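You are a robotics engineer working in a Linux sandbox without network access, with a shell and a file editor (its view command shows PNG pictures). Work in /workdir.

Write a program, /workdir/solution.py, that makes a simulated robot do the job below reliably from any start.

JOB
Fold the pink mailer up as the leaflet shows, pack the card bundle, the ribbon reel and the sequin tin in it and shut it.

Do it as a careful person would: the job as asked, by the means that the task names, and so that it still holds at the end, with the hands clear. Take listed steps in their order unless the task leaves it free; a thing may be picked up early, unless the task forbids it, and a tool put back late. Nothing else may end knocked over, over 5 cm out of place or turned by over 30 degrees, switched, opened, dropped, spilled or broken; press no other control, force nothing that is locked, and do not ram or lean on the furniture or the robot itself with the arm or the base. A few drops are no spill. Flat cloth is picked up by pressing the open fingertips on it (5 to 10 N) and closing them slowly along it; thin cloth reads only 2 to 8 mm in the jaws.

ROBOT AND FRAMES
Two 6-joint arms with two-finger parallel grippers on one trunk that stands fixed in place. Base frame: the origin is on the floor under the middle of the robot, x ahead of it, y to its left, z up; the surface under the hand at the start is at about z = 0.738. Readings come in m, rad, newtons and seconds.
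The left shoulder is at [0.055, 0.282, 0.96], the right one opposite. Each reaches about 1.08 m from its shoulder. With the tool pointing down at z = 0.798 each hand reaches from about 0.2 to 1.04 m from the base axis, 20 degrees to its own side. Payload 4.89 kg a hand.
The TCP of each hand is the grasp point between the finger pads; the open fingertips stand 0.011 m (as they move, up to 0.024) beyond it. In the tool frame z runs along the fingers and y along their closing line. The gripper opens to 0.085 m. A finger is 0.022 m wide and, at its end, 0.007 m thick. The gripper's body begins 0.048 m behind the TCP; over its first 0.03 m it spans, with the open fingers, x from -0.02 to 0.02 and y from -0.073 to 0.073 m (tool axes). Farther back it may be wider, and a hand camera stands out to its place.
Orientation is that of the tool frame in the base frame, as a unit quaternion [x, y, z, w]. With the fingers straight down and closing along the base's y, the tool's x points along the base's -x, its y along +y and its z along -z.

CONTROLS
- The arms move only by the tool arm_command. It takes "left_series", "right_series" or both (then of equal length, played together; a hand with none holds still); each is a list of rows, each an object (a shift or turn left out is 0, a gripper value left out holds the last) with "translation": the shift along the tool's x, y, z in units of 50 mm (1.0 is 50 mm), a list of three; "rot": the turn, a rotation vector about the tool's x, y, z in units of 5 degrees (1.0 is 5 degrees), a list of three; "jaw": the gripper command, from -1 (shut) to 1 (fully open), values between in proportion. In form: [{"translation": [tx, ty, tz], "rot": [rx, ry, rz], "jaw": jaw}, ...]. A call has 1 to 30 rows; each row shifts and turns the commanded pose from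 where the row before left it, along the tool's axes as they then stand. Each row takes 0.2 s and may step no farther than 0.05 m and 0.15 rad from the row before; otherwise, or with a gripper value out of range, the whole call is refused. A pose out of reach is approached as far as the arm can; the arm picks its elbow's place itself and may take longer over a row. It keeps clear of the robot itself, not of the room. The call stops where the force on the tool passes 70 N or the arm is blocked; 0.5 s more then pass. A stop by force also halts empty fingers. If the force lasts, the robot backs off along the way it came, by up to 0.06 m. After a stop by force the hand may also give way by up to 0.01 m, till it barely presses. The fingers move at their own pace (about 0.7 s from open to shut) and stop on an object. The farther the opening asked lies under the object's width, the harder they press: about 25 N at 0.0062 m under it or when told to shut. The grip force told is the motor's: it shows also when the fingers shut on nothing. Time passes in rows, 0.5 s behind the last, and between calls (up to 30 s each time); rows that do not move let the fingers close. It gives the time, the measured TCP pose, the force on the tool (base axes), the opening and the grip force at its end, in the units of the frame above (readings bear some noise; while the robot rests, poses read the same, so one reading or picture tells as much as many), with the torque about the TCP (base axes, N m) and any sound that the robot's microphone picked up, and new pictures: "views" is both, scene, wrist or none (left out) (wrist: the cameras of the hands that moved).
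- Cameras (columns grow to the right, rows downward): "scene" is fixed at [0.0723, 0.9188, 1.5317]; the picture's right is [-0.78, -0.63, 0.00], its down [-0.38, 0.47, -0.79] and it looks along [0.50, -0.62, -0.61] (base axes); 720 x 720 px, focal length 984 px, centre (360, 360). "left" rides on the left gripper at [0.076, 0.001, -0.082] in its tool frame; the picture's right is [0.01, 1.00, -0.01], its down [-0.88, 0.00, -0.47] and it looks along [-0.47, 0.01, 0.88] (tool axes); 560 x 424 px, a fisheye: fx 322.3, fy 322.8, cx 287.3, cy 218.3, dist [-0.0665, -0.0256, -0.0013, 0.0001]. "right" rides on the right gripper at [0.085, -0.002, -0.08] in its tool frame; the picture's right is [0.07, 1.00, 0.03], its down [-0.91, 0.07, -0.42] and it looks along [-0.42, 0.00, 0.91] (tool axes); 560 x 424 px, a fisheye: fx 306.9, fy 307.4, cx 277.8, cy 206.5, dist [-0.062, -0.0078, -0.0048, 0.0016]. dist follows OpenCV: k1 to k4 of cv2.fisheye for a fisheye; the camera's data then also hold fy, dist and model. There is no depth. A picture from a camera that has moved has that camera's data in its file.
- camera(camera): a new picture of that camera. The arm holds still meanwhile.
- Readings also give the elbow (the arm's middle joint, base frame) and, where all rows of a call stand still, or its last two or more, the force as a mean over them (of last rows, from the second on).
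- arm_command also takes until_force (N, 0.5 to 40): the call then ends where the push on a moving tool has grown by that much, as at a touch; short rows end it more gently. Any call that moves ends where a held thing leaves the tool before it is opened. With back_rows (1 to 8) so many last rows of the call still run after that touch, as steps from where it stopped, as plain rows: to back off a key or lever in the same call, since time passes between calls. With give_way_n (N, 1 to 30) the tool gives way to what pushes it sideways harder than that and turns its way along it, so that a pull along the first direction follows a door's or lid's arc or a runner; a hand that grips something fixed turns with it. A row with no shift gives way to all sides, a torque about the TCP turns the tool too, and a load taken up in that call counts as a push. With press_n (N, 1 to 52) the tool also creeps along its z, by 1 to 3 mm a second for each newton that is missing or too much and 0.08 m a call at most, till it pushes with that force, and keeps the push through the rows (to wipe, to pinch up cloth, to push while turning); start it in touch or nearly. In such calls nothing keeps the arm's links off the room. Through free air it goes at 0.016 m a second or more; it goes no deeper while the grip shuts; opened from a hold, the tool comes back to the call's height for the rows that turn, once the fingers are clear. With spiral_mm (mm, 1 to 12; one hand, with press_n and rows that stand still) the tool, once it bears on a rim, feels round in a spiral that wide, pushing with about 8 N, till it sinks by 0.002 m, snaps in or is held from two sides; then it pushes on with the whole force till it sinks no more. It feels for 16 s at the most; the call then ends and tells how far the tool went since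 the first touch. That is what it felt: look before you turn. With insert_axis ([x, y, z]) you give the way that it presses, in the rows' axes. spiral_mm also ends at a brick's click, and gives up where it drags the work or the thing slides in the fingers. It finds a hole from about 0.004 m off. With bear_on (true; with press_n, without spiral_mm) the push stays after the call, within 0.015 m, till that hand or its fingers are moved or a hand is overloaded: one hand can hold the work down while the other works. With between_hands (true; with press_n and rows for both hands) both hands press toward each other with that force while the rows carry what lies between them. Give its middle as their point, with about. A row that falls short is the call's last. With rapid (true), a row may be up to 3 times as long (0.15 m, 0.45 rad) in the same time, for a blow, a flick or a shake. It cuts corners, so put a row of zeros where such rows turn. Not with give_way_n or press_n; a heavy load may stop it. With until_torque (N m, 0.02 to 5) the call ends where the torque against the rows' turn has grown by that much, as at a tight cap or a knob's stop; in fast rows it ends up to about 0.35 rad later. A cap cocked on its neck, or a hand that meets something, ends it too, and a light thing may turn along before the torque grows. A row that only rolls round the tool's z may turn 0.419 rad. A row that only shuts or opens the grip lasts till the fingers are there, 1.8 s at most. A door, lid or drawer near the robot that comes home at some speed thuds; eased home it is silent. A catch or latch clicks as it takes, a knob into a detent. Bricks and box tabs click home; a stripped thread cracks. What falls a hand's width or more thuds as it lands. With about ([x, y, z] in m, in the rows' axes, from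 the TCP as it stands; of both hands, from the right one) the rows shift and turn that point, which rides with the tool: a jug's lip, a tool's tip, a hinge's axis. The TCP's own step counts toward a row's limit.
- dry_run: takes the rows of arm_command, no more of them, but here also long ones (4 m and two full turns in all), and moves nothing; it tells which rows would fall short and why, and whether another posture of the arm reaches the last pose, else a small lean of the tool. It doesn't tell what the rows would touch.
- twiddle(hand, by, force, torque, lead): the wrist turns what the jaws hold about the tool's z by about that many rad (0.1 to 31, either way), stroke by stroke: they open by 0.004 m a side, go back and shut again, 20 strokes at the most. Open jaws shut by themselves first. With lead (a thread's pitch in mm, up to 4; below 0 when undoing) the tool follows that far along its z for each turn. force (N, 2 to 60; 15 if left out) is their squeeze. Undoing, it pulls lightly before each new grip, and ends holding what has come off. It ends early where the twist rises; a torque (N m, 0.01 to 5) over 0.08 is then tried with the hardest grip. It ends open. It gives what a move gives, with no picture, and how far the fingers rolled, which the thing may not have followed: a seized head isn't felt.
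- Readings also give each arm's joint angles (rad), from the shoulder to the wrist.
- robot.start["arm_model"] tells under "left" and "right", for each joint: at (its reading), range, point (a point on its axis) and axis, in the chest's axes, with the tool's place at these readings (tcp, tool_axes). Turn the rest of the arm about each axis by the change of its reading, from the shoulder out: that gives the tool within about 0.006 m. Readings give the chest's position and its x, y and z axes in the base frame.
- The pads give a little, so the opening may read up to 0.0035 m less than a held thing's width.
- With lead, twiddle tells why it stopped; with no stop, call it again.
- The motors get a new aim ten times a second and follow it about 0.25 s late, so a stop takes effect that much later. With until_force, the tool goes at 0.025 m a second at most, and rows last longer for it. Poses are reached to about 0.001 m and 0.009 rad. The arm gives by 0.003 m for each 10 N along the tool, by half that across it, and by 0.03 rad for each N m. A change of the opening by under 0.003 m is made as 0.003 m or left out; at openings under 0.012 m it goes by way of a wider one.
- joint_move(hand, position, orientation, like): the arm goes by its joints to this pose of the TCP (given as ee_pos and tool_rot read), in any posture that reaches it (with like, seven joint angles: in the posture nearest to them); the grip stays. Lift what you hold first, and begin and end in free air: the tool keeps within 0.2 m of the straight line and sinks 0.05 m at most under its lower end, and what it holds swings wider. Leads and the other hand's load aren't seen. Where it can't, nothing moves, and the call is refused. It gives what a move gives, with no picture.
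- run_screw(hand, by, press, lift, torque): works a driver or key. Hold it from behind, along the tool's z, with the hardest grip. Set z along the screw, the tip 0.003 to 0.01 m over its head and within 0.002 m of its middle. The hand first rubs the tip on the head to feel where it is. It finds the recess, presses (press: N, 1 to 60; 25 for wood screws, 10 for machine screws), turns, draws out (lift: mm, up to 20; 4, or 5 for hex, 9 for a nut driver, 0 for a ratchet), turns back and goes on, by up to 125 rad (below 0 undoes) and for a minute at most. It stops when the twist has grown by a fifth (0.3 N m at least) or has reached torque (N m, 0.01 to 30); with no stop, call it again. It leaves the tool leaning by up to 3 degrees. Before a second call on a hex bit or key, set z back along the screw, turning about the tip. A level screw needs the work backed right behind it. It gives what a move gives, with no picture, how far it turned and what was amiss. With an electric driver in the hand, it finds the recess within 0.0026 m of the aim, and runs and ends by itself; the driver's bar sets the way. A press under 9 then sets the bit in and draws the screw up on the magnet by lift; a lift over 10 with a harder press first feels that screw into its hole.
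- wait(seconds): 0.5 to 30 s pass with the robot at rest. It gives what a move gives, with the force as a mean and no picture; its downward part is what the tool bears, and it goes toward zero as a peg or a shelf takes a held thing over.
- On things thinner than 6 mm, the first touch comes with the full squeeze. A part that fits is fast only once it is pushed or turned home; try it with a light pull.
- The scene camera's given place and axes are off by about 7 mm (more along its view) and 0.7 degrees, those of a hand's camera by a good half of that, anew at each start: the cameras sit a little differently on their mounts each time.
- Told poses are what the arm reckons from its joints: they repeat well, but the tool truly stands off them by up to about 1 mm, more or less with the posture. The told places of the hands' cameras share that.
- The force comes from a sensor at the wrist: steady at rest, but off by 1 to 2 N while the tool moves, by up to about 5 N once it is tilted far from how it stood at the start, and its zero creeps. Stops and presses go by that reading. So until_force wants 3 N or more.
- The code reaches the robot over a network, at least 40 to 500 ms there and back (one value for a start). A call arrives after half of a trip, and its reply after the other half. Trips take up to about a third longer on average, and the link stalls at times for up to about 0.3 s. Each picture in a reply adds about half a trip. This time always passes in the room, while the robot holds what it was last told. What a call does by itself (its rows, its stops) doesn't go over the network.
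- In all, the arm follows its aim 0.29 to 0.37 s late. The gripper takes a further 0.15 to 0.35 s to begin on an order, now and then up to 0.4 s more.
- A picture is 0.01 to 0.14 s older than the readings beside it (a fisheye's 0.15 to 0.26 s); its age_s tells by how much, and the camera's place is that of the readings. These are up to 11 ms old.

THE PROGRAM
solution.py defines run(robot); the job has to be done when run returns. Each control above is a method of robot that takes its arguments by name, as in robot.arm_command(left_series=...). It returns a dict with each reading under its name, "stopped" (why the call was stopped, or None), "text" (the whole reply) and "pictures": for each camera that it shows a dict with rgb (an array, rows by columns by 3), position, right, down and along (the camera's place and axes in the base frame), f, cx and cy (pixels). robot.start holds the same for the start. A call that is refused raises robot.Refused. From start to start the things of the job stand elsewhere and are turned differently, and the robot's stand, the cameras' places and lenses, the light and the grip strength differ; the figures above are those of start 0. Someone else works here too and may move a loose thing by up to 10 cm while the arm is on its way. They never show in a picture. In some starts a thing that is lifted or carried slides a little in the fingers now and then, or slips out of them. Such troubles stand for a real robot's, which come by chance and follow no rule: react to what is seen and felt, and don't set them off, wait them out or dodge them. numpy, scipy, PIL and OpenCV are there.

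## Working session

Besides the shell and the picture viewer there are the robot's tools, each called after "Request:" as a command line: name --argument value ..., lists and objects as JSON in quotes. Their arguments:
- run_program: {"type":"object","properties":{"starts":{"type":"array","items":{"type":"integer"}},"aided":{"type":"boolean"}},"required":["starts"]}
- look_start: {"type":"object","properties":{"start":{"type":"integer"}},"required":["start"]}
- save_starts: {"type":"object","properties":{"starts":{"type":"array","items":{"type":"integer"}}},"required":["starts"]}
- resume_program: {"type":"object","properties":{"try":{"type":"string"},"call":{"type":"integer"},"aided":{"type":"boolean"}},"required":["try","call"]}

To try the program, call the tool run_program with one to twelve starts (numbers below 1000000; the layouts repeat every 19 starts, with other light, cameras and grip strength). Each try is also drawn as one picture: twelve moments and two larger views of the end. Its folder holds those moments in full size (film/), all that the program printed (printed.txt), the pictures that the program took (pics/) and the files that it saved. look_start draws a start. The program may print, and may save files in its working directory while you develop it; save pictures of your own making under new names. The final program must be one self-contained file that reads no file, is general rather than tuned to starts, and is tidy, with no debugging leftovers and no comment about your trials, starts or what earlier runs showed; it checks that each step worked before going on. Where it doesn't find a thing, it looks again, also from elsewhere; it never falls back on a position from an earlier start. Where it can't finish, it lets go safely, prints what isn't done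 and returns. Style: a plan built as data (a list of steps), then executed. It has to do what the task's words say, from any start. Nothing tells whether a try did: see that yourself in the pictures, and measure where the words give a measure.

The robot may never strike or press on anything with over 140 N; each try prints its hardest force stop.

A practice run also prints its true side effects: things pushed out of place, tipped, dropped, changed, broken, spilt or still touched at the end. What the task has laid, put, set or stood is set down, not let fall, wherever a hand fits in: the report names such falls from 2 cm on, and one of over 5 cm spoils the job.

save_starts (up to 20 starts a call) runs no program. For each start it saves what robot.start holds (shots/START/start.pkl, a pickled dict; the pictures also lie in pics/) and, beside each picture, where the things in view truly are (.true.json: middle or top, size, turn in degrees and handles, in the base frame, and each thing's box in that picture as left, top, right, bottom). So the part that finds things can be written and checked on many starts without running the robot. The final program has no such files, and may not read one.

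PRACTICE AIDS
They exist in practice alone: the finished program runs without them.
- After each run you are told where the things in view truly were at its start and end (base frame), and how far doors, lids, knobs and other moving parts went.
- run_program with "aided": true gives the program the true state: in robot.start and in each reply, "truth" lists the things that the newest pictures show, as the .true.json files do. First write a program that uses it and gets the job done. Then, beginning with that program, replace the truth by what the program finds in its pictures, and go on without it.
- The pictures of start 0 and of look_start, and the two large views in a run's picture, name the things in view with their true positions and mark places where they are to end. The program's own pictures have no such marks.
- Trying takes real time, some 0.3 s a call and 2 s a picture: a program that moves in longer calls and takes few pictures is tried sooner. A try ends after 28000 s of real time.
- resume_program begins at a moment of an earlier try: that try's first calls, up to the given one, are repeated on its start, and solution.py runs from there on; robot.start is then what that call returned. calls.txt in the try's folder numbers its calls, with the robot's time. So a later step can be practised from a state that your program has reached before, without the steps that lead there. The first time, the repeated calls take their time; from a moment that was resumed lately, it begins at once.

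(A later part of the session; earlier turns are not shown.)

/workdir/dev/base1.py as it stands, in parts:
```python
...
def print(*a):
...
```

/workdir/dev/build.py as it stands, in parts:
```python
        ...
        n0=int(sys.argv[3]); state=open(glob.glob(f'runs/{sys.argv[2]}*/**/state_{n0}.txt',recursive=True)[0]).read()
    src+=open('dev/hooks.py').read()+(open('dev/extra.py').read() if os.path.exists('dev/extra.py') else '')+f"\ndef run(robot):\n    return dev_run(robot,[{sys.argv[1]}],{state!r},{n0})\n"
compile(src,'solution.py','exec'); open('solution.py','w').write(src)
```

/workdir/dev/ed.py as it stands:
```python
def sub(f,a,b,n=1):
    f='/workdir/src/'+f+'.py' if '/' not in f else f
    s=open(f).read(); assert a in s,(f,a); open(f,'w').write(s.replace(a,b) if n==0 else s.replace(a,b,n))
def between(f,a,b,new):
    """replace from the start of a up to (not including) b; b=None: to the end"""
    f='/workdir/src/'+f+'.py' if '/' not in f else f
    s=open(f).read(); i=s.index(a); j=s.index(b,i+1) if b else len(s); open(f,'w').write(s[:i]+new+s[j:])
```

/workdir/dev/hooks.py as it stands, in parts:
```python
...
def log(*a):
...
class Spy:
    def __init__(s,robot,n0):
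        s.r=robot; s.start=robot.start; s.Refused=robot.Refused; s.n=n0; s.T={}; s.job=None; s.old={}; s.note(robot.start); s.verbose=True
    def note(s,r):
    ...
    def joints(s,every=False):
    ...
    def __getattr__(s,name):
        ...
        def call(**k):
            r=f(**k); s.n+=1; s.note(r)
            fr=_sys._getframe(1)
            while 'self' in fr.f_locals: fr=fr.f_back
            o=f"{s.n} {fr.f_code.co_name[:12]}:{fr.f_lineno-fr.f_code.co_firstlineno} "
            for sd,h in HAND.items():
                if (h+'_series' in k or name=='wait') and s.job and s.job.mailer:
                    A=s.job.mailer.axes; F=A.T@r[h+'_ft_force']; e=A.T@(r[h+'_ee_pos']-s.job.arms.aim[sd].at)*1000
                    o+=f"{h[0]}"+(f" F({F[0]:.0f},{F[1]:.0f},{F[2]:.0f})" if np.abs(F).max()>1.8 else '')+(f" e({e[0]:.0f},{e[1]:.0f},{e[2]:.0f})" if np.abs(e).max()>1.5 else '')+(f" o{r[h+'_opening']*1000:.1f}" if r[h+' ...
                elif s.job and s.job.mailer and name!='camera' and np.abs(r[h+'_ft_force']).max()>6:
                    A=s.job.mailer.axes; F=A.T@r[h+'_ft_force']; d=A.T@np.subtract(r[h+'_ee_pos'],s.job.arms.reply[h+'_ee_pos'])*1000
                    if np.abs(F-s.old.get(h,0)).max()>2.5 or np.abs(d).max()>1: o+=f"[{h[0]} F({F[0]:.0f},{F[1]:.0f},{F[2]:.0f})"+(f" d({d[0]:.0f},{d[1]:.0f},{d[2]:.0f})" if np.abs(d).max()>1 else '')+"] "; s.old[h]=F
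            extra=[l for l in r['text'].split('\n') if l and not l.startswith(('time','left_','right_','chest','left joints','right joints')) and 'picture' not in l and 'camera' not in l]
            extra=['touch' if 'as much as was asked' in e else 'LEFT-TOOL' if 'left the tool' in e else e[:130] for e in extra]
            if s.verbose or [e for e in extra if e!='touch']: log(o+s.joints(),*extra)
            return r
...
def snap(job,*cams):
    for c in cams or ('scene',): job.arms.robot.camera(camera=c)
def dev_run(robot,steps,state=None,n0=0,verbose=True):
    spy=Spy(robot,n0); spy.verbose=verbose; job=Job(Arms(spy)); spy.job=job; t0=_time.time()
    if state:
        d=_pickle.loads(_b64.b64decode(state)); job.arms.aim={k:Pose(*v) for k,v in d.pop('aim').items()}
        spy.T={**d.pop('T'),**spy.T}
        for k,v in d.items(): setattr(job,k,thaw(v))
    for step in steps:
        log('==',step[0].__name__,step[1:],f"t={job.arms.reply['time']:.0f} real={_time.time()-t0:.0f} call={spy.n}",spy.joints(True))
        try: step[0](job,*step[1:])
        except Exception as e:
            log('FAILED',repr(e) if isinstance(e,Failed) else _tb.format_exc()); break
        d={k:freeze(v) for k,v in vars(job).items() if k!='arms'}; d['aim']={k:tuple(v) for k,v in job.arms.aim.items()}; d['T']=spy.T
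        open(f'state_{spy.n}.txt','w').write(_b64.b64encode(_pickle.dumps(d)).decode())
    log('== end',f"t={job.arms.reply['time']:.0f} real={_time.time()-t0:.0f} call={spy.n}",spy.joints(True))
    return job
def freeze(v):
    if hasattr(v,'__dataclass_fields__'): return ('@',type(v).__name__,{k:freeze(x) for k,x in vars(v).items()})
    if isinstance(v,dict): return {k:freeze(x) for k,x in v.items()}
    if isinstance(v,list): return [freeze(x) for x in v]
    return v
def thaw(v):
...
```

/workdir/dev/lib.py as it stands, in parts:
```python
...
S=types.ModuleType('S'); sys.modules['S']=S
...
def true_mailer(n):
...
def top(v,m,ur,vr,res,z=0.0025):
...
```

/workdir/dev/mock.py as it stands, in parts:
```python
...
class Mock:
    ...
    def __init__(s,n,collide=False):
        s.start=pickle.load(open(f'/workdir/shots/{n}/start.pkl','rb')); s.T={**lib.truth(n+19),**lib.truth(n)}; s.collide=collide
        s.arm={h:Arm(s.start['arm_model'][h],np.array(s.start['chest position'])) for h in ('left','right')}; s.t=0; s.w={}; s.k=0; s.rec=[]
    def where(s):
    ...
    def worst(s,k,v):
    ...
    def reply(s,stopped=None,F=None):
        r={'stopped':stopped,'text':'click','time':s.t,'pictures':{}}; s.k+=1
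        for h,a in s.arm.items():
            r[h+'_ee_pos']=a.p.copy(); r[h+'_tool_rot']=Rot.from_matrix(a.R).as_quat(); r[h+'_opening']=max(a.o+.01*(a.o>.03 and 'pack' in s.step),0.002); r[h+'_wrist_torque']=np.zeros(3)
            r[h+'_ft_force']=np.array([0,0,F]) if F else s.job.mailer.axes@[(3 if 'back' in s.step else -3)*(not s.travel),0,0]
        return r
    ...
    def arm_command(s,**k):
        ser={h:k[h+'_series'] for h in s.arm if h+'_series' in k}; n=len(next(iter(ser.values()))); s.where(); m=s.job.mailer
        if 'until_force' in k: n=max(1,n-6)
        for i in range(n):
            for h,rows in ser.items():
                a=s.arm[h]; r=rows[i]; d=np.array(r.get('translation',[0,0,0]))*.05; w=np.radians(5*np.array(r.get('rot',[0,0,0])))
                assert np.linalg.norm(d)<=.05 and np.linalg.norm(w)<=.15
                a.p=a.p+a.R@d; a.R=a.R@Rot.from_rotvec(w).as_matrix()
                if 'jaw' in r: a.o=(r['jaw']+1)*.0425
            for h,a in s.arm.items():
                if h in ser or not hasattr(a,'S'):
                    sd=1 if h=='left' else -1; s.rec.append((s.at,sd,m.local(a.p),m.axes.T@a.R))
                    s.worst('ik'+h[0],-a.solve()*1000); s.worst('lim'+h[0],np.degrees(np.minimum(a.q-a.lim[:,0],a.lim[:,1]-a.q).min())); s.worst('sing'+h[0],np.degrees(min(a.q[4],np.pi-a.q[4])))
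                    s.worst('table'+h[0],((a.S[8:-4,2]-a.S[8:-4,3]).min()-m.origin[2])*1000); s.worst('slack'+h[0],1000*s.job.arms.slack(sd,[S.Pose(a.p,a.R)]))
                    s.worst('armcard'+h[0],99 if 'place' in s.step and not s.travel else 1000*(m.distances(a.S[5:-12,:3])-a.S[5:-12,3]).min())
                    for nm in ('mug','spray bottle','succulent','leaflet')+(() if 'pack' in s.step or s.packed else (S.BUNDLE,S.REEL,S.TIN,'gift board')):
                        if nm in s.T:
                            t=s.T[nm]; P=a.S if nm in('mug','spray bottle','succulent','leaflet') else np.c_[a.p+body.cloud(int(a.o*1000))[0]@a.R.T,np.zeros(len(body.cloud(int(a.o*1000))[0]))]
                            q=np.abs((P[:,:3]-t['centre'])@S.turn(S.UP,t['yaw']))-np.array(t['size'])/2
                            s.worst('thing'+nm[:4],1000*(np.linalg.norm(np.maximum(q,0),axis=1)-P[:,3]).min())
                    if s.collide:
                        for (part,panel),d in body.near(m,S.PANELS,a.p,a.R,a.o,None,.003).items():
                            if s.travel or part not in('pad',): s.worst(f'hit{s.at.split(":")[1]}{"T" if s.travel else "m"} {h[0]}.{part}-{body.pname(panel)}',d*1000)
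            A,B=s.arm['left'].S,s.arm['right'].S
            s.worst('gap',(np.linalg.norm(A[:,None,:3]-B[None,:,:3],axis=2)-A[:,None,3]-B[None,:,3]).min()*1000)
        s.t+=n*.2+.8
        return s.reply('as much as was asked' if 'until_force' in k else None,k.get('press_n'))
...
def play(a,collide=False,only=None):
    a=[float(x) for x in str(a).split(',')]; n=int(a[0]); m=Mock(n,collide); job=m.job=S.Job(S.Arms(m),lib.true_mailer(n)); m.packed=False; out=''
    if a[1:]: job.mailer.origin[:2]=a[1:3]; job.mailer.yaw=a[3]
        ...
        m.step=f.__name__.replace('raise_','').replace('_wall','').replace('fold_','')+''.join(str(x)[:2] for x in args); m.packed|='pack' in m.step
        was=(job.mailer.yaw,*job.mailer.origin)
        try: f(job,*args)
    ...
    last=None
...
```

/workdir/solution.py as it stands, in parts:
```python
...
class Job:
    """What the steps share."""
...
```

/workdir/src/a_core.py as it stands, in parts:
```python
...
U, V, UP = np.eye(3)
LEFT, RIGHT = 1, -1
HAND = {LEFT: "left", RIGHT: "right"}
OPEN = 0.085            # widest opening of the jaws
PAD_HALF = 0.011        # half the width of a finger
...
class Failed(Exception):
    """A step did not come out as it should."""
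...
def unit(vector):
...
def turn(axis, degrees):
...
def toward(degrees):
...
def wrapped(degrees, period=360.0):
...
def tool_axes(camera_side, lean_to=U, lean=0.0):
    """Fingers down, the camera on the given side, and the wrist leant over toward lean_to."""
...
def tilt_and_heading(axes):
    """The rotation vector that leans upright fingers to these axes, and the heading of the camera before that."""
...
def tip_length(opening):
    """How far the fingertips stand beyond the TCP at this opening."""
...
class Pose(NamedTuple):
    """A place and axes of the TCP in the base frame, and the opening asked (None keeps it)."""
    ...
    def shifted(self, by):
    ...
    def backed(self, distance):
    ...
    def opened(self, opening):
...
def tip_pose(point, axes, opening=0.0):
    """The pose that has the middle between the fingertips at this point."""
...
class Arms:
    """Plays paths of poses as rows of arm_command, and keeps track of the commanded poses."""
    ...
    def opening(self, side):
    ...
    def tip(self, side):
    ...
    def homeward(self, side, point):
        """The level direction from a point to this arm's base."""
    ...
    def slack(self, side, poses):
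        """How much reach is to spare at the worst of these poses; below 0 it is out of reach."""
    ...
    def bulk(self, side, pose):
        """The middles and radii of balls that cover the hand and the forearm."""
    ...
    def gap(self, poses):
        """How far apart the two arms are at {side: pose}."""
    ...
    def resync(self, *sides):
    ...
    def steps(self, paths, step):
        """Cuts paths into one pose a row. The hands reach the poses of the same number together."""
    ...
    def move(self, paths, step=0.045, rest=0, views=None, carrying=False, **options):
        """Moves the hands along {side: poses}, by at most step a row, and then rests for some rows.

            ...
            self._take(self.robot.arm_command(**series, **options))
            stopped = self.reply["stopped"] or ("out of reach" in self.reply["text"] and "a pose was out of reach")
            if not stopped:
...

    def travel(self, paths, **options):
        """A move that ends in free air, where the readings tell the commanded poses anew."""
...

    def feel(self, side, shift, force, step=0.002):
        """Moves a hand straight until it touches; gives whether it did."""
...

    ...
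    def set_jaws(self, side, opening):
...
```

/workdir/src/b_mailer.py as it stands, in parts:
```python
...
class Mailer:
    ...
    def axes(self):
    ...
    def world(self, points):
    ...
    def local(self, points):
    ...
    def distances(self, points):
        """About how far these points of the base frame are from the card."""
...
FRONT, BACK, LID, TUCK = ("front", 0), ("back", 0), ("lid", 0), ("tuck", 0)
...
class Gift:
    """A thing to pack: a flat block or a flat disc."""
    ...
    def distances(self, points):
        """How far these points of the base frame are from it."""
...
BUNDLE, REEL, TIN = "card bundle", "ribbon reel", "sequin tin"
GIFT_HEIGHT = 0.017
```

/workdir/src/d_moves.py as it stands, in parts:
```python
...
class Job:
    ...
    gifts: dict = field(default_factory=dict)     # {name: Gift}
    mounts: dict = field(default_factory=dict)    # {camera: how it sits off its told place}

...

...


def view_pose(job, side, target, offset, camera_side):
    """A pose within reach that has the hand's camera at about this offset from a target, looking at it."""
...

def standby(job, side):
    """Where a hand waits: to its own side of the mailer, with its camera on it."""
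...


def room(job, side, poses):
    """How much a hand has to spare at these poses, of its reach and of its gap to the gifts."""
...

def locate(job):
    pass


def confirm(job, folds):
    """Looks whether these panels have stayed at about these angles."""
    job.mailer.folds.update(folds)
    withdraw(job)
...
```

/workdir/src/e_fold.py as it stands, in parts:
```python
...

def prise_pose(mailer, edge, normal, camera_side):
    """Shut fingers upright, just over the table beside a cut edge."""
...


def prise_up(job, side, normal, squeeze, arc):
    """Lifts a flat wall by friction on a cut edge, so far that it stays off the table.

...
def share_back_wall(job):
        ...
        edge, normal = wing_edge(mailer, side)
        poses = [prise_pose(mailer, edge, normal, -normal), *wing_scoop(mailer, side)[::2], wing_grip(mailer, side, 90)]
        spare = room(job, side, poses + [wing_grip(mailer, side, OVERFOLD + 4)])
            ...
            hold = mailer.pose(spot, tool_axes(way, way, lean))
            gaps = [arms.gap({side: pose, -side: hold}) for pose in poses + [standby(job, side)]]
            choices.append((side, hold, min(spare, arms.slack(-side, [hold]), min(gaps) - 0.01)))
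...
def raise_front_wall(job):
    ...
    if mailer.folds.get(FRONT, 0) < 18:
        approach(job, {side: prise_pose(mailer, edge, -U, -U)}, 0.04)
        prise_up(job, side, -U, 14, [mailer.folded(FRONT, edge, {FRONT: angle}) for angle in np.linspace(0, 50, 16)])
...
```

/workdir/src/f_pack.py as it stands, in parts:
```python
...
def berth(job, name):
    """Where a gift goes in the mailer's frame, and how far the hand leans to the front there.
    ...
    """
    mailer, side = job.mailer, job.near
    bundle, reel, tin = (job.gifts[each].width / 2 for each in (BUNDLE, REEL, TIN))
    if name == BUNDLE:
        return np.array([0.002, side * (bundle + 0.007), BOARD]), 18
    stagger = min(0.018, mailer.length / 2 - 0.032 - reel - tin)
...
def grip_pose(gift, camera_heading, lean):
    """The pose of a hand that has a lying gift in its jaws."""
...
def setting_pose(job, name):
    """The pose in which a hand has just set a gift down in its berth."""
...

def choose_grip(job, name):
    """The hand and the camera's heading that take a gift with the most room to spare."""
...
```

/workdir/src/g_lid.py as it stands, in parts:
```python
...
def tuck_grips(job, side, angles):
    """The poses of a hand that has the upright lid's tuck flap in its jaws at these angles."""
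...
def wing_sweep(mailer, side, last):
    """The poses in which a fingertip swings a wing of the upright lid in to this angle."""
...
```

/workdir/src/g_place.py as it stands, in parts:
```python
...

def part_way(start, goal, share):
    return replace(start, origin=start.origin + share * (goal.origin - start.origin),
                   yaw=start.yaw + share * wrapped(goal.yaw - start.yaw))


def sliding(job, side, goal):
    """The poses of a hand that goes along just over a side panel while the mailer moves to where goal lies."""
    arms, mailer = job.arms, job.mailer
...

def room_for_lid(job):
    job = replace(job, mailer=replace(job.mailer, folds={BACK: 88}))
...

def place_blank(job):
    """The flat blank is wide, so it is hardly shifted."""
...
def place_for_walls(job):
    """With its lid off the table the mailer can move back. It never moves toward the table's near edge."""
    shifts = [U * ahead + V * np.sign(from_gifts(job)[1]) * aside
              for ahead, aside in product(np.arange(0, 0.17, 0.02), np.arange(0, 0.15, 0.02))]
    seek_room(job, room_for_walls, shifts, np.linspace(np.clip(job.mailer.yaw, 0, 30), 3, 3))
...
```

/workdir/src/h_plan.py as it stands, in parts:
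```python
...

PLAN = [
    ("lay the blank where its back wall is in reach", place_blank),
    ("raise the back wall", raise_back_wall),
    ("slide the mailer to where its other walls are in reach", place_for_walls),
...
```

```bash
cd /workdir && python3 - <<'E'
import sys; sys.path.insert(0,'dev')
from ed import *
between('g_place','def part_way','def sliding','''def part_way(start, goal, share):
    """The mailer on its way from start to goal. It goes sideways first, and ahead and round later."""
    origin = start.origin + (goal.origin - start.origin) * (share ** 2, 1 - (1 - share) ** 2, 0)
    return replace(start, origin=origin, yaw=start.yaw + wrapped(goal.yaw - start.yaw) * share ** 2)


''')
sub('g_place','np.arange(0, 0.17, 0.02)','np.arange(-0.04, 0.17, 0.02)')
sub('g_place','It never moves toward','It hardly moves toward')
between('e_fold','def prise_pose','def prise_up','''def prise_pose(mailer, edge, normal, lean=0):
    """Shut fingers just over the table beside a cut edge, leaning along it to the left."""
    return mailer.pose(edge + normal * (PAD_HALF + 0.006) + UP * 0.006, tool_axes(-normal, np.cross(UP, normal), lean))


''')
sub('e_fold','prise_pose(mailer, edge, normal, -normal)','prise_pose(mailer, edge, normal, side * 12)',0)
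sub('e_fold','prise_pose(mailer, edge, -U, -U)','prise_pose(mailer, edge, -U)')
between('f_pack','def choose_grip',None,'''def way_in(job, name, grip):
    """The path from just over a gift, wide of the lid's wings, to over its berth."""
    mailer = job.mailer
    start, goal = grip.shifted(UP * 0.03), setting_pose(job, name).backed(mailer.height + 0.03)
    u, v, low = mailer.local(start.at)
    wide = np.sign(v) * max(abs(v), mailer.length / 2 + 0.15)
    corners = [(u, wide, low), (min(u, -0.03), wide, mailer.local(goal.at)[2])]
    return [start, Pose(mailer.world(corners[0]), start.axes), Pose(mailer.world(corners[1]), goal.axes), goal]


def way_out(job, name, grip):
    """The path on which an empty hand comes to where its camera has a close view of a gift."""
    return [pose.shifted(UP * rise).opened(grip.opening)
            for pose, rise in zip(way_in(job, name, grip)[::-1], (0.04, 0.04, 0.08, 0.08))]


def choose_grip(job, name, sides=HAND, headings=range(0, 360, 15)):
    """The hand, and its open pose round a gift, that have the most room to spare on the way there and back."""
    arms, gift, lean = job.arms, job.gifts[name], berth(job, name)[1]
    others = replace(job, gifts={other: job.gifts[other] for other in job.gifts if other != name})

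    def merit(choice):
        side, grip = choice
        way = arms.steps({side: way_out(job, name, grip) + [grip] + way_in(job, name, grip)}, 0.1)[side][::2]
        balls, radii = map(np.concatenate, zip(*(arms.bulk(side, pose) for pose in way)))
        spare = min(arms.slack(side, way + [setting_pose(job, name)]), room(others, side, [grip]) + 0.005,
                    (job.mailer.distances(balls) - radii).min() + 0.01)
        return min(spare, 0.015) - 2e-5 * len(way)

    if gift.yaw is not None:
        headings = gift.yaw, gift.yaw + 180
    return max(product(sides, [grip_pose(gift, each, lean).opened(min(OPEN, gift.width + 0.02)) for each in headings]), key=merit)


def aloft(job, side):
    """A pose high over the hand's first place, with its camera on the mailer."""
    arms, target = job.arms, job.mailer.origin + UP * 0.05
    out = unit((arms.home[side].at - target) * (1, 1, 0))
    return view_pose(job, side, target, out * 0.3 + arms.homeward(side, target) * 0.1 + UP * 0.56, out)


def pack(job, name):
    arms, mailer = job.arms, job.mailer
    side, grip = choose_grip(job, name)
    if side * mailer.local(grip.at)[1] < 0:
        arms.travel({-side: [aloft(job, -side)]})
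    arms.travel({side: way_out(job, name, grip)}, rest=2, views="wrist")
    gift = look_at_gift(job, name)
    grip = choose_grip(job, name, [side], [tilt_and_heading(grip.axes)[1]])[1]
    arms.travel({side: [grip.shifted(UP * 0.02)]})
    if not arms.feel(side, -UP * 0.045, 4, step=0.004) or mailer.local(arms.tip(side))[2] > 0.018:
        raise Failed(f"the fingers did not get down beside the {name}")
    arms.move({side: [arms.aim[side].shifted(UP * (tip_length(gift.width) - tip_length(grip.opening) + GRIP_HEIGHT))]})
    grip = arms.aim[side]
    arms.set_jaws(side, 0)
    if abs(arms.opening(side) - gift.width) > 0.007:
        raise Failed(f"the {name} is not in the jaws")
    gift.width = arms.opening(side) + 0.001
    way = way_in(job, name, grip)
    arms.move({side: way}, step=0.03, carrying=True)
    arms.feel(side, way[-1].axes[:, 2] * (mailer.height + 0.045), 4, step=0.005)
    arms.set_jaws(side, gift.width + 0.008)
    arms.travel({side: [way[-1]]})
    gift.top = mailer.world(berth(job, name)[0] + UP * GIFT_HEIGHT)
    confirm(job, {})
''')
sub('d_moves','def locate(job):\n    pass\n','def locate(job):\n    pass\n\n\ndef look_at_gift(job, name):\n    return job.gifts[name]\n')
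sub('/workdir/dev/mock.py',"max(a.o+.01*(a.o>.03 and 'pack' in s.step),0.002)","max(a.o,0.002)")
sub('/workdir/dev/mock.py',"if 'jaw' in r: a.o=(r['jaw']+1)*.0425","if 'jaw' in r: a.o=max((r['jaw']+1)*.0425,s.held)")
sub('/workdir/dev/mock.py',"        was=(job","        m.held=job.gifts[args[0]].width-.001 if f is S.pack else 0\n        was=(job")
sub('/workdir/dev/mock.py',"n=max(1,n-6)","n=max(1,n-4 if 'pack' in s.step else n-6)")
sub('/workdir/dev/mock.py',"s.t=0; s.w={}","s.t=0; s.held=0; s.w={}")
E
time python3 dev/mock.py | sort -n
```

```text
0 t=477  |packca armcardl=-6@9
1 t=478  |packca ikr=-331@5 limr=0@5 tabler=-126@9 slackr=-41@5 thingmug=-31@9
2 t=501  ors>(0.73,0.23,2) |packse slackl=-7@5
3 t=502  ors>(0.62,0.12,16) lid>(0.62,0.12,12)
4 t=507  ors>(0.59,0.32,2) lid>(0.58,0.30,2) |back thingcard=13@10 thinggift=8@10 |ears1 thingleaf=10@9 |side-1 thingcard=14@9
5 t=510  ors>(0.68,0.27,16) lid>(0.68,0.27,6) |back gap=-1@4 |side-1 thinggift=5@13 |packse ikl=-350@5 liml=0@5 tablel=-120@13 slackl=-45@5
6 t=504  ors>(0.72,0.28,3)
7 t=494  ors>(0.59,0.38,11) |packse ikl=-239@5 liml=0@5 tablel=-2@5 slackl=-29@5 armcardl=-19@18
8 t=490  ors>(0.53,0.07,11)
9 t=517  ank>(0.52,0.18,-5) ors>(0.58,0.30,0) |back thingspra=4@10
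10 t=514  ank>(0.44,0.12,-5) ors>(0.56,0.22,0)
11 t=517  ank>(0.53,0.12,-5) ors>(0.53,0.18,0)
12 t=499  ank>(0.57,0.20,0) |packca armcardl=-1@9
13 t=510  ank>(0.54,0.16,9) ors>(0.58,0.18,9)
14 t=515  ank>(0.40,0.33,0) ors>(0.56,0.33,0) |side-1 thingcard=15@9
15 t=494  ank>(0.50,0.11,0) |back thingcard=15@10 |packse armcardl=4@9
16 t=503  ors>(0.57,0.28,3) |ears-1 thingcard=10@10 |packse ikr=-381@23 limr=0@23 tabler=-29@23 slackr=-46@23 armcardr=-3@23
17 t=533  ank>(0.65,0.26,-5) ors>(0.61,0.38,0) lid>(0.61,0.36,0) |packse ikl=-239@5 liml=0@5 tablel=-3@5 slackl=-29@5
18 t=506  ors>(0.55,0.07,16) lid>(0.55,0.07,12)
real	1m43.736s
user	3m25.160s
sys	0m0.183s
```

```bash
cd /workdir && python3 - <<'E'
import sys; sys.path.insert(0,'dev')
import mock
from lib import *
from S import *
P={2:(.73,.23,2),5:(.68,.27,6),7:(.59,.38,11),17:(.61,.36,0),16:(.57,.28,3),6:(.72,.28,3),12:(.57,.2,0)}
for n in (0,1,2,5,6,7,12,16,17):
    m=mock.Mock(n); job=S.Job(S.Arms(m),true_mailer(n)); M=job.mailer; A=job.arms
    if n in P: M.origin[:2]=P[n][:2]; M.yaw=P[n][2]
    for k in (S.BUNDLE,S.REEL,S.TIN): t=m.T[k]; job.gifts[k]=S.Gift(k,np.add(t['centre'],[0,0,t['size'][2]/2]),*t['size'][:2],t['yaw'] if k==S.BUNDLE else None)
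    o=f'{n:2d}'
    for k,g in job.gifts.items():
        st=setting_pose(job,k); hs=range(0,360,15) if g.yaw is None else (g.yaw,g.yaw+180)
        o+=f" | {k[:4]} ({g.top[0]:.2f},{g.top[1]:.2f},{g.yaw})"+' '.join(f" {HAND[sd][0]}: set {A.slack(sd,[st,st.backed(.1)])*1e3:.0f} pick {max(A.slack(sd,[grip_pose(g,h,berth(job,k)[1])]) for h in hs)*1e3:.0f}" for sd in (-1,1))
    print(o)
E
```

```text
 0 | card (0.78,-0.03,53.0) r: set 173 pick 170  l: set 226 pick 70 | ribb (0.81,-0.13,None) r: set 137 pick 213  l: set 153 pick 88 | sequ (0.81,-0.20,None) r: set 54 pick 151  l: set 224 pick -41
 1 | card (0.94,-0.10,109.0) r: set 164 pick -28  l: set 263 pick -51 | ribb (0.85,-0.16,None) r: set 127 pick 188  l: set 190 pick 37 | sequ (0.77,-0.20,None) r: set 49 pick 186  l: set 261 pick -11
 2 | card (0.89,-0.16,95.0) r: set 57 pick 58  l: set 280 pick -51 | ribb (0.81,-0.20,None) r: set 24 pick 237  l: set 257 pick 47 | sequ (0.71,-0.23,None) r: set -51 pick 255  l: set 269 pick 6
 5 | card (0.69,-0.07,-132.0) r: set 62 pick 267  l: set 264 pick 119 | ribb (0.71,-0.17,None) r: set 33 pick 302  l: set 199 pick 144 | sequ (0.75,-0.25,None) r: set -50 pick 220  l: set 274 pick -31
 6 | card (0.81,-0.26,98.0) r: set 25 pick 152  l: set 289 pick -36 | ribb (0.80,-0.16,None) r: set -5 pick 239  l: set 237 pick 84 | sequ (0.79,-0.07,None) r: set -84 pick 118  l: set 285 pick 46
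 7 | card (0.80,0.03,18.0) r: set 28 pick 123  l: set 151 pick 129 | ribb (0.88,0.08,None) r: set -5 pick 63  l: set 90 pick 135 | sequ (0.94,0.10,None) r: set -88 pick -98  l: set 169 pick -15
12 | card (0.73,-0.00,84.0) r: set 183 pick 171  l: set 186 pick 155 | ribb (0.77,-0.11,None) r: set 145 pick 247  l: set 114 pick 135 | sequ (0.80,-0.17,None) r: set 64 pick 148  l: set 188 pick -20
16 | card (0.66,-0.06,82.0) r: set 120 pick 267  l: set 154 pick 192 | ribb (0.72,-0.13,None) r: set 77 pick 301  l: set 86 pick 161 | sequ (0.78,-0.16,None) r: set -3 pick 164  l: set 165 pick 2
17 | card (0.63,-0.11,-4.0) r: set 27 pick 274  l: set 157 pick 195 | ribb (0.70,-0.18,None) r: set -19 pick 292  l: set 117 pick 144 | sequ (0.73,-0.24,None) r: set -95 pick 238  l: set 197 pick -15
```

```bash
cd /workdir && python3 - <<'E'
import sys; sys.path.insert(0,'dev')
from ed import *
sub('f_pack','mailer, side = job.mailer, job.near','mailer, side = job.mailer, job.gift_side')
sub('f_pack','BOARD]), 18','BOARD]), 20')
sub('d_moves','''    mounts: dict''','''    gift_side: int = RIGHT                        # of the mailer, as they first lie
    mounts: dict''')
between('f_pack','def choose_grip','def aloft','''def choose_grip(job, name, sides=HAND, headings=range(0, 360, 20)):
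    """The hand, and its open pose round a gift, that have the most room to spare on the way there and back."""
    arms, gift, lean = job.arms, job.gifts[name], berth(job, name)[1]
    others = replace(job, gifts={other: job.gifts[other] for other in job.gifts if other != name})

    def choice(side, camera_heading, slant):
        level = grip_pose(gift, camera_heading, lean)
        grip = tip_pose(level.at + level.axes[:, 2] * tip_length(gift.width),
                        turn(np.cross(UP, arms.homeward(side, gift.top)), slant) @ level.axes, min(OPEN, gift.width + 0.02))
        way = arms.steps({side: way_out(job, name, grip) + [grip] + way_in(job, name, grip)}, 0.1)[side][::2] + [grip]
        balls, radii = map(np.concatenate, zip(*(arms.bulk(side, pose) for pose in way)))
        spare = min(arms.slack(side, way + [setting_pose(job, name)]), room(others, side, [grip]) + 0.005,
                    (job.mailer.distances(balls) - radii).min() + 0.01)
        return min(spare, 0.015) - 2e-5 * len(way) - 0.0007 * slant - 0.004 * (side != job.gift_side), side, grip

    if gift.yaw is not None:
        headings = gift.yaw, gift.yaw + 180
    return max((choice(*each) for each in product(sides, headings, (0, 10))), key=lambda each: each[0])[1:]


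''')
sub('f_pack','if side * mailer.local(grip.at)[1] < 0:','if side != job.gift_side:')
sub('f_pack','''    arms.move({side: [arms.aim[side].shifted(UP * (tip_length(gift.width) - tip_length(grip.opening) + GRIP_HEIGHT))]})
''','''    rise = GRIP_HEIGHT + tip_length(gift.width) - tip_length(grip.opening) - abs(grip.axes[2, 1]) * grip.opening / 4
    arms.move({side: [arms.aim[side].shifted(UP * rise)]})
''')
between('g_place','def room_for_lid','def place_blank','''def room_to_finish(job):
    job = replace(job, mailer=replace(job.mailer, folds={BACK: 88}))
    poses = {side: [*wing_sweep(job.mailer, side, 165)[::3], *tuck_grips(job, side, [0])] for side in HAND}
    poses[job.gift_side] += [setting_pose(job, name) for name in job.gifts]
    return min(job.arms.slack(side, [pose.shifted(UP * 0.04) for pose in poses[side]]) for side in HAND)


''')
sub('g_place','room_for_lid','room_to_finish')
sub('e_fold','''gaps = [arms.gap({side: pose, -side: hold}) for pose in poses + [standby(job, side)]]''','''gaps = [arms.gap({side: pose, -side: hold}) for pose in poses]
            gaps.append(arms.gap({side: standby(job, side), -side: hold.shifted(UP * 0.1)}))''')
E
time python3 dev/mock.py | sort -n
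```

```text
0 t=476 
1 t=482  |packca slackr=5@5
2 t=513  ors>(0.73,0.23,2) lid>(0.73,0.21,2) |packca slackr=4@24
3 t=500  ors>(0.62,0.12,16) lid>(0.62,0.12,12)
4 t=512  ors>(0.59,0.32,2) lid>(0.58,0.30,2) |back thingcard=13@10 thinggift=8@10 |ears1 thingleaf=10@9 |side-1 thingcard=14@9
5 t=509  ors>(0.68,0.27,16) lid>(0.68,0.27,6) |back gap=-1@4 |side-1 thinggift=5@13 |packca slackr=0@24
6 t=516  ors>(0.72,0.28,3) lid>(0.73,0.22,3)
7 t=514  ors>(0.59,0.38,11) lid>(0.66,0.30,11) |packca slackr=-1@24 |packse slackl=1@5 armcardl=-30@9
8 t=496  ors>(0.53,0.07,11)
9 t=522  ank>(0.52,0.18,-5) ors>(0.58,0.30,0) |back thingspra=4@10 |packca slackr=-6@24
10 t=528  ank>(0.44,0.12,-5) ors>(0.56,0.22,0)
11 t=519  ank>(0.53,0.12,-5) ors>(0.53,0.18,0)
12 t=504  ank>(0.57,0.20,0)
13 t=508  ank>(0.54,0.16,9) ors>(0.58,0.18,9)
14 t=517  ank>(0.40,0.33,0) ors>(0.56,0.33,0) |side-1 thingcard=15@9
15 t=498  ank>(0.50,0.11,0) |back thingcard=15@10
16 t=504  ors>(0.57,0.28,3) |ears-1 thingcard=10@10
17 t=532  ank>(0.65,0.26,-5) ors>(0.61,0.38,0) lid>(0.62,0.30,0)
18 t=502  ors>(0.55,0.07,16) lid>(0.55,0.07,12)
real	1m56.777s
user	3m51.285s
sys	0m0.149s
```

```bash
cd /workdir && python3 - <<'E'
import sys; sys.path.insert(0,'dev')
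from ed import *
between('f_pack','def choose_grip','def pack','''def choose_grip(job, name, headings=range(0, 360, 20)):
    """The open pose round a gift that has the most room to spare on the way there and back."""
    arms, gift, side, lean = job.arms, job.gifts[name], job.gift_side, berth(job, name)[1]
    others = replace(job, gifts={other: job.gifts[other] for other in job.gifts if other != name})

    def choice(camera_heading, slant):
        level = grip_pose(gift, camera_heading, lean)
        grip = tip_pose(level.at + level.axes[:, 2] * tip_length(gift.width),
                        turn(np.cross(UP, arms.homeward(side, gift.top)), slant) @ level.axes, min(OPEN, gift.width + 0.02))
        way = arms.steps({side: way_out(job, name, grip) + [grip] + way_in(job, name, grip)}, 0.1)[side][::2] + [grip]
        balls, radii = map(np.concatenate, zip(*(arms.bulk(side, pose) for pose in way)))
        spare = min(arms.slack(side, way), room(others, side, [grip]) + 0.005, (job.mailer.distances(balls) - radii).min() + 0.01)
        return min(spare, 0.015) - 2e-5 * len(way) - 0.0007 * slant, grip

    if gift.yaw is None:
        ways = product(headings, range(0, 40 - lean, 10))
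    else:
        ways = product((gift.yaw, gift.yaw + 180), (0, 10))
    return max((choice(*way) for way in ways), key=lambda each: each[0])[1]


''')
sub('f_pack','''    arms, mailer = job.arms, job.mailer
    side, grip = choose_grip(job, name)
    if side != job.gift_side:
        arms.travel({-side: [aloft(job, -side)]})
''','''    arms, mailer, side = job.arms, job.mailer, job.gift_side
    grip = choose_grip(job, name)
''')
sub('f_pack','choose_grip(job, name, [side], [tilt_and_heading(grip.axes)[1]])[1]','choose_grip(job, name, [tilt_and_heading(grip.axes)[1]])')
sub('/workdir/dev/mock.py',"            s.worst('gap',(np.linalg.norm(A[:,None,:3]-B[None,:,:3],axis=2)-A[:,None,3]-B[None,:,3]).min()*1000)","            G=np.linalg.norm(A[:,None,:3]-B[None,:,:3],axis=2)-A[:,None,3]-B[None,:,3]; at=s.at; s.at+='(%d/%d %d-%d)'%(i,n,*np.unravel_index(G.argmin(),G.shape)); s.worst('gap',G.min()*1000); s.at=at")
E
time python3 dev/mock.py 1 5 7 17| sort -n; time python3 dev/mock.py -c 0 6
```

```text
1 t=482  |packca slackr=5@3
5 t=509  ors>(0.68,0.27,16) lid>(0.68,0.27,6) |back gap=-1@4(11/15 39-26) |side-1 thinggift=5@13 |packca slackr=0@22
7 t=506  ors>(0.59,0.38,11) lid>(0.66,0.30,11) |packca slackr=-1@22
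17 t=535  ank>(0.65,0.26,-5) ors>(0.61,0.38,0) lid>(0.62,0.30,0) |packca ikr=-51@22 limr=0@22 slackr=-16@22
0 t=476 
   back hit4T r.pad-floor=2 hit15m l.heel-Lwing=-9 hit15m l.link-Lwing=-8 hit17m l.heel-Lwing=-8 hit17m l.link-Lwing=-8 hit18m l.heel-Lwing=0 hit18m l.link-Lwing=1
   front hit8T l.heel-lid=-29 hit9m l.heel-lid=-29
   roll_side-1 hit17m r.heel-Rfrontear=-4 hit17m r.link-Rfrontear=-6 hit17m r.heel-Router=-14 hit17m r.link-Router=-15 hit17m r.heel-Rrim=-4 hit17m r.link-Rrim=-4 hit17m r.heel-Rinner=-13 hit17m r.link-Rinner=-14 hit18m r.heel-Rfrontear=1 hit18m r.link-Rfrontear=0 hit18m r.heel-Rbackear=1 hit18m r.link-Rbackear=2 hit18m r.heel-Router=-19 hit18m r.link-Router=-20 hit18m r.heel-Rrim=0 hit18m r.link-Rrim=-2 hit18m r.heel-Rinner=-14 hit18m r.link-Rinner=-20
   roll_side1 hit17m l.heel-Lfrontear=-4 hit17m l.link-Lfrontear=-6 hit17m l.heel-Louter=-14 hit17m l.link-Louter=-15 hit17m l.heel-Lrim=-4 hit17m l.link-Lrim=-4 hit17m l.heel-Linner=-13 hit17m l.link-Linner=-14 hit18m l.heel-Lfrontear=1 hit18m l.link-Lfrontear=0 hit18m l.heel-Lbackear=1 hit18m l.link-Lbackear=2 hit18m l.heel-Louter=-19 hit18m l.link-Louter=-20 hit18m l.heel-Lrim=0 hit18m l.link-Lrim=-2 hit18m l.heel-Linner=-14 hit18m l.link-Linner=-20
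   tuck hit6m r.link-tuck=2
   shut_lid hit24m l.heel-tuck=-12 hit24m l.link-tuck=-5
6 t=516  ors>(0.72,0.28,3) lid>(0.73,0.22,3)
   back hit4T r.pad-floor=2 hit15m l.heel-Lwing=-6 hit15m l.link-Lwing=-7 hit17m l.heel-Lwing=-7 hit17m l.link-Lwing=-6 hit18m l.heel-Lwing=2 hit18m l.link-Lwing=-1
   front hit8T l.heel-back=-1 hit8T l.heel-lid=-16 hit9m l.heel-back=-1 hit9m l.heel-lid=-16
   roll_side-1 hit17m r.heel-Rfrontear=-10 hit17m r.link-Rfrontear=-12 hit17m r.link-Rbackear=-2 hit17m r.heel-Router=-20 hit17m r.link-Router=-21 hit17m r.heel-Rrim=-4 hit17m r.link-Rrim=-4 hit17m r.heel-Rinner=-20 hit17m r.link-Rinner=-21 hit17m r.heel-Rbackear=0 hit18m r.heel-Rfrontear=1 hit18m r.link-Rfrontear=0 hit18m r.heel-Rbackear=1 hit18m r.link-Rbackear=0 hit18m r.heel-Router=-25 hit18m r.link-Router=-26 hit18m r.link-Rrim=-1 hit18m r.heel-Rinner=-21 hit18m r.link-Rinner=-26 hit32T l.heel-tuck=2
   roll_side1 hit17m l.heel-Lfrontear=-10 hit17m l.link-Lfrontear=-12 hit17m l.link-Lbackear=-2 hit17m l.heel-Louter=-20 hit17m l.link-Louter=-21 hit17m l.heel-Lrim=-4 hit17m l.link-Lrim=-4 hit17m l.heel-Linner=-20 hit17m l.link-Linner=-21 hit17m l.heel-Lbackear=0 hit18m l.heel-Lfrontear=1 hit18m l.link-Lfrontear=0 hit18m l.heel-Lbackear=1 hit18m l.link-Lbackear=0 hit18m l.heel-Louter=-25 hit18m l.link-Louter=-26 hit18m l.link-Lrim=-1 hit18m l.heel-Linner=-21 hit18m l.link-Linner=-26
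   packri hit19m r.heel-Lrim=1 hit19m r.heel-Linner=-2
   wing1 hit5m r.heel-tuck=2
   tuck hit5m r.heel-tuck=2 hit6m r.heel-tuck=2 hit6m r.link-tuck=1
   shut_lid hit24m l.heel-tuck=-33 hit24m l.link-tuck=-35 hit24m l.body-tuck=3 hit25m l.heel-tuck=-29
real	0m28.063s
user	0m48.739s
sys	0m0.164s

real	0m27.322s
user	0m43.582s
sys	0m0.088s
```

```bash
cd /workdir && python3 - <<'E'
import sys; sys.path.insert(0,'dev')
from ed import *
between('d_moves','def standby','def room','''def outward(job, side):
    """The level direction from the mailer to where this hand waits."""
    return toward(np.clip(job.mailer.yaw, 0, 30) + side * 97)


def standby(job, side):
    """Where a hand waits: to its own side of the mailer, with its camera on it."""
    out = outward(job, side)
    return view_pose(job, side, job.mailer.origin + UP * 0.05, 0.29 * (out + UP), out)


''')
sub('d_moves','def locate(job):','''def survey_poses(job, side):
    """Views of the blank from near and far, with the camera on different sides of the hand."""
    mailer, out = job.mailer, outward(job, side)
    ahead, middle = np.cross(out, side * UP), mailer.world(U * 0.06)
    return [view_pose(job, side, middle, 0.2 * out - 0.1 * ahead + 0.44 * UP, -ahead - out),
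            view_pose(job, side, mailer.origin + 0.07 * out, 0.11 * out - 0.06 * ahead + 0.23 * UP, 0.3 * out - ahead),
            view_pose(job, side, mailer.world(U * 0.17), 0.16 * out - 0.1 * ahead + 0.26 * UP, out - ahead),
            standby(job, side)]


def survey(job):
    views = []
    for poses in zip(*(survey_poses(job, side) for side in HAND)):
        job.arms.travel({side: [pose] for side, pose in zip(HAND, poses)}, rest=2, views="both")
        views += job.views()


def locate(job):''')
sub('h_plan','PLAN = [\n','PLAN = [\n    ("measure the blank", survey),\n')
sub('f_pack','arms.travel({side: [way[-1]]})','arms.travel({side: way[:1:-1]})')
between('a_core','''            stopped = self.reply["stopped"] or''','''    def feel''','''            stopped = self.reply["stopped"] or ("out of reach" in self.reply["text"] and OUT_OF_REACH)
            if not stopped:
                continue
            self.resync(*HAND)
            if "until_force" in options and "as much as was asked" in stopped:
                return True
            if carrying or "left the tool" not in stopped:
                raise Failed(stopped)
            # Card that only lay against both fingers has come off them: go on.
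            done = first + int(re.search(r"row (\\d+)", stopped + " row 1").group(1)) - 1
            remaining = {side: poses[min(done, total - 1):] for side, poses in steps.items()}
            return self.move(remaining, step * 1.01, 0, views, **options)
        return False

    def travel(self, paths, **options):
        """A move that ends in free air, where the readings tell the commanded poses anew."""
        self.move(paths, **options)
        self.resync(*paths)

'''.replace('OUT_OF_REACH','"a pose was out of reach"'))
h='/workdir/dev/hooks.py'
between(h,'def dev_run','def freeze','''def true_gifts(job):
    for k in (BUNDLE,REEL,TIN):
        t=job.arms.robot.T.get(k)
        if t: job.gifts[k]=Gift(k,np.add(t['centre'],[0,0,t['size'][2]/2]),*t['size'][:2],t['yaw'] if k==BUNDLE else None)
NAMES={FRONT:'front wall',BACK:'back wall',LID:'lid',TUCK:'tuck flap',**{(k,sd):h+' '+n for sd,h in HAND.items() for k,n in (('front ear','front ear'),('back ear','back ear'),('outer','outer wall'),('rim','wall top'),('inner','inner wall'),('wing','lid wing'))}}
def use_truth():
    def t_locate(job,*a,**k):
        true_mailer(job); T=job.arms.robot.T
        for p in (FRONT,BACK,LID,TUCK):
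            if NAMES[p] in T and (p in job.mailer.folds or abs(T[NAMES[p]]['now'])>3): job.mailer.folds[p]=T[NAMES[p]]['now']
    def t_look(job,name):
        old=dict(job.gifts); true_gifts(job); job.gifts={**old,name:job.gifts[name]}; return job.gifts[name]
    globals().update(locate=t_locate,look_at_gift=t_look)
def gift_log(job):
    T=job.arms.robot.T
    return ' '.join(f"{k[:4]}{np.round(job.mailer.local(T[k]['centre'])*1000).astype(int).tolist()}t{T[k].get('tilt')}" for k in (BUNDLE,REEL,TIN) if k in T and job.mailer and abs(job.mailer.local(T[k]['centre'])[1])<.15)
def P(a,b=None): return [s[1:] for s in PLAN[a:b]]
def dev_run(robot,steps,state=None,n0=0,verbose=True):
    spy=Spy(robot,n0); spy.verbose=verbose; job=Job(Arms(spy)); spy.job=job; t0=_time.time()
    if TRUTH: use_truth()
    if state:
        d=_pickle.loads(_b64.b64decode(state)); job.arms.aim={k:Pose(*v) for k,v in d.pop('aim').items()}; job.arms.home={k:Pose(*v) for k,v in d.pop('home').items()}
        spy.T={**d.pop('T'),**spy.T}
        for k,v in d.items(): setattr(job,k,thaw(v))
    for step in steps:
        spy.step=step[0].__name__+str(step[1:]); log('==',step[0].__name__,*step[1:],f"t={job.arms.reply['time']:.0f} call={spy.n}",spy.joints(True),gift_log(job))
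        try: step[0](job,*step[1:])
        except Exception as e:
            log('FAILED',repr(e) if isinstance(e,Failed) else _tb.format_exc()); snap(job,'scene','left','right'); break
        save_state(job)
    log('== end',f"t={job.arms.reply['time']:.0f} real={_time.time()-t0:.0f} call={spy.n}",spy.joints(True),gift_log(job))
    return job
def save_state(job):
    spy=job.arms.robot; d={k:freeze(v) for k,v in vars(job).items() if k!='arms'}; d['T']=spy.T
    for a in ('aim','home'): d[a]={k:tuple(v) for k,v in getattr(job.arms,a).items()}
    open(f'state_{spy.n}.txt','w').write(_b64.b64encode(_pickle.dumps(d)).decode())
''')
sub(h,"            fr=_sys._getframe(1)\n","""            if r.get('pictures'):
                with open('seen.txt','a') as g: builtins.print(_b64.b64encode(_pickle.dumps(dict(n=s.n,step=s.step,model=freeze(s.job.mailer),T=s.T,fresh=[t['name'] for t in r.get('truth',[])],open={h:r.get(h+'_opening') for h in HAND.values()}))).decode(),file=g)
            fr=_sys._getframe(1)
""")
sub(h,"s.verbose=True","s.verbose=True; s.step=''")
sub('/workdir/dev/build.py',"src+=open('dev/hooks.py').read()","src+=f\"\\nTRUTH={os.environ.get('TRUTH','1')}\"+open('dev/hooks.py').read()")
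E
time python3 dev/mock.py | sort -n
```

```text
0 t=482 
1 t=488  |packca slackr=5@3
2 t=521  ors>(0.73,0.23,2) lid>(0.73,0.21,2)
3 t=511  ors>(0.62,0.12,16) lid>(0.62,0.12,12)
4 t=515  ors>(0.59,0.32,2) lid>(0.58,0.30,2) |back thingcard=13@10 thinggift=8@10 |ears1 thingleaf=10@9 |side-1 thingcard=14@9
5 t=519  ors>(0.68,0.27,16) lid>(0.68,0.27,6) |side-1 thinggift=5@13
6 t=527  ors>(0.72,0.28,3) lid>(0.73,0.22,3)
7 t=511  ors>(0.59,0.38,11) lid>(0.66,0.30,11)
8 t=520  ors>(0.53,0.07,11) |packri limr=4@6 slackr=-29@17 |packse slackr=-5@7
9 t=522  ank>(0.52,0.18,-5) ors>(0.58,0.30,0) |back thingspra=4@10
10 t=531  ank>(0.44,0.12,-5) ors>(0.56,0.22,0)
11 t=523  ank>(0.53,0.12,-5) ors>(0.53,0.18,0)
12 t=505  ank>(0.57,0.20,0)
13 t=518  ank>(0.54,0.16,9) ors>(0.58,0.18,9)
14 t=519  ank>(0.40,0.33,0) ors>(0.56,0.33,0) |side-1 thingcard=15@9 |packca slackr=1@3
15 t=500  ank>(0.50,0.11,0) |back thingcard=15@10 |packri slackr=5@22
16 t=507  ors>(0.57,0.28,3) |ears-1 thingcard=10@10
17 t=536  ank>(0.65,0.26,-5) ors>(0.61,0.38,0) lid>(0.62,0.30,0) |packca slackr=3@3
18 t=523  ors>(0.55,0.07,16) lid>(0.55,0.07,12) |packca limr=6@20 slackr=-41@20
real	1m52.434s
user	3m42.421s
sys	0m0.214s
```

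```bash
cd /workdir && python3 - <<'E'
import sys; sys.path.insert(0,'dev')
from ed import *
between('f_pack','    wide = np.sign','    return [start, Pose','''    wide = job.gift_side * (mailer.length / 2 + 0.15)
    corners = [(u, max(v, wide, key=abs), low), (-0.03, wide, mailer.local(goal.at)[2])]
''')
E
python3 dev/mock.py 8 18 15 0| sort -n; rm -f dev/extra.py; python3 dev/build.py '(true_mailer,),(true_gifts,),*P(0)'
cat > dev/l <<'E'
#!/bin/bash
# l [start] [grep pattern] : log of the newest run of that start
d=$(ls -d /workdir/runs/*_start${1:-*} | tail -1); echo $d; grep -E "${2:-.}" $(find $d -name log.txt)
E
cat > dev/s <<'E'
#!/bin/bash
# s [n]: last n lines of each log of the newest run
r=$(ls /workdir/runs | tail -1 | cut -d_ -f1); for d in $(ls -dv /workdir/runs/${r}_*); do echo "# $(basename $d)"; tail -${1:-3} $(find $d -name log.txt) | cut -c1-260; done
E
chmod +x dev/s
```

```text
0 t=478 
8 t=507  ors>(0.53,0.07,11) |packse slackr=-5@7
15 t=497  ank>(0.50,0.11,0) |back thingcard=15@10
18 t=516  ors>(0.55,0.07,16) lid>(0.55,0.07,12)
```

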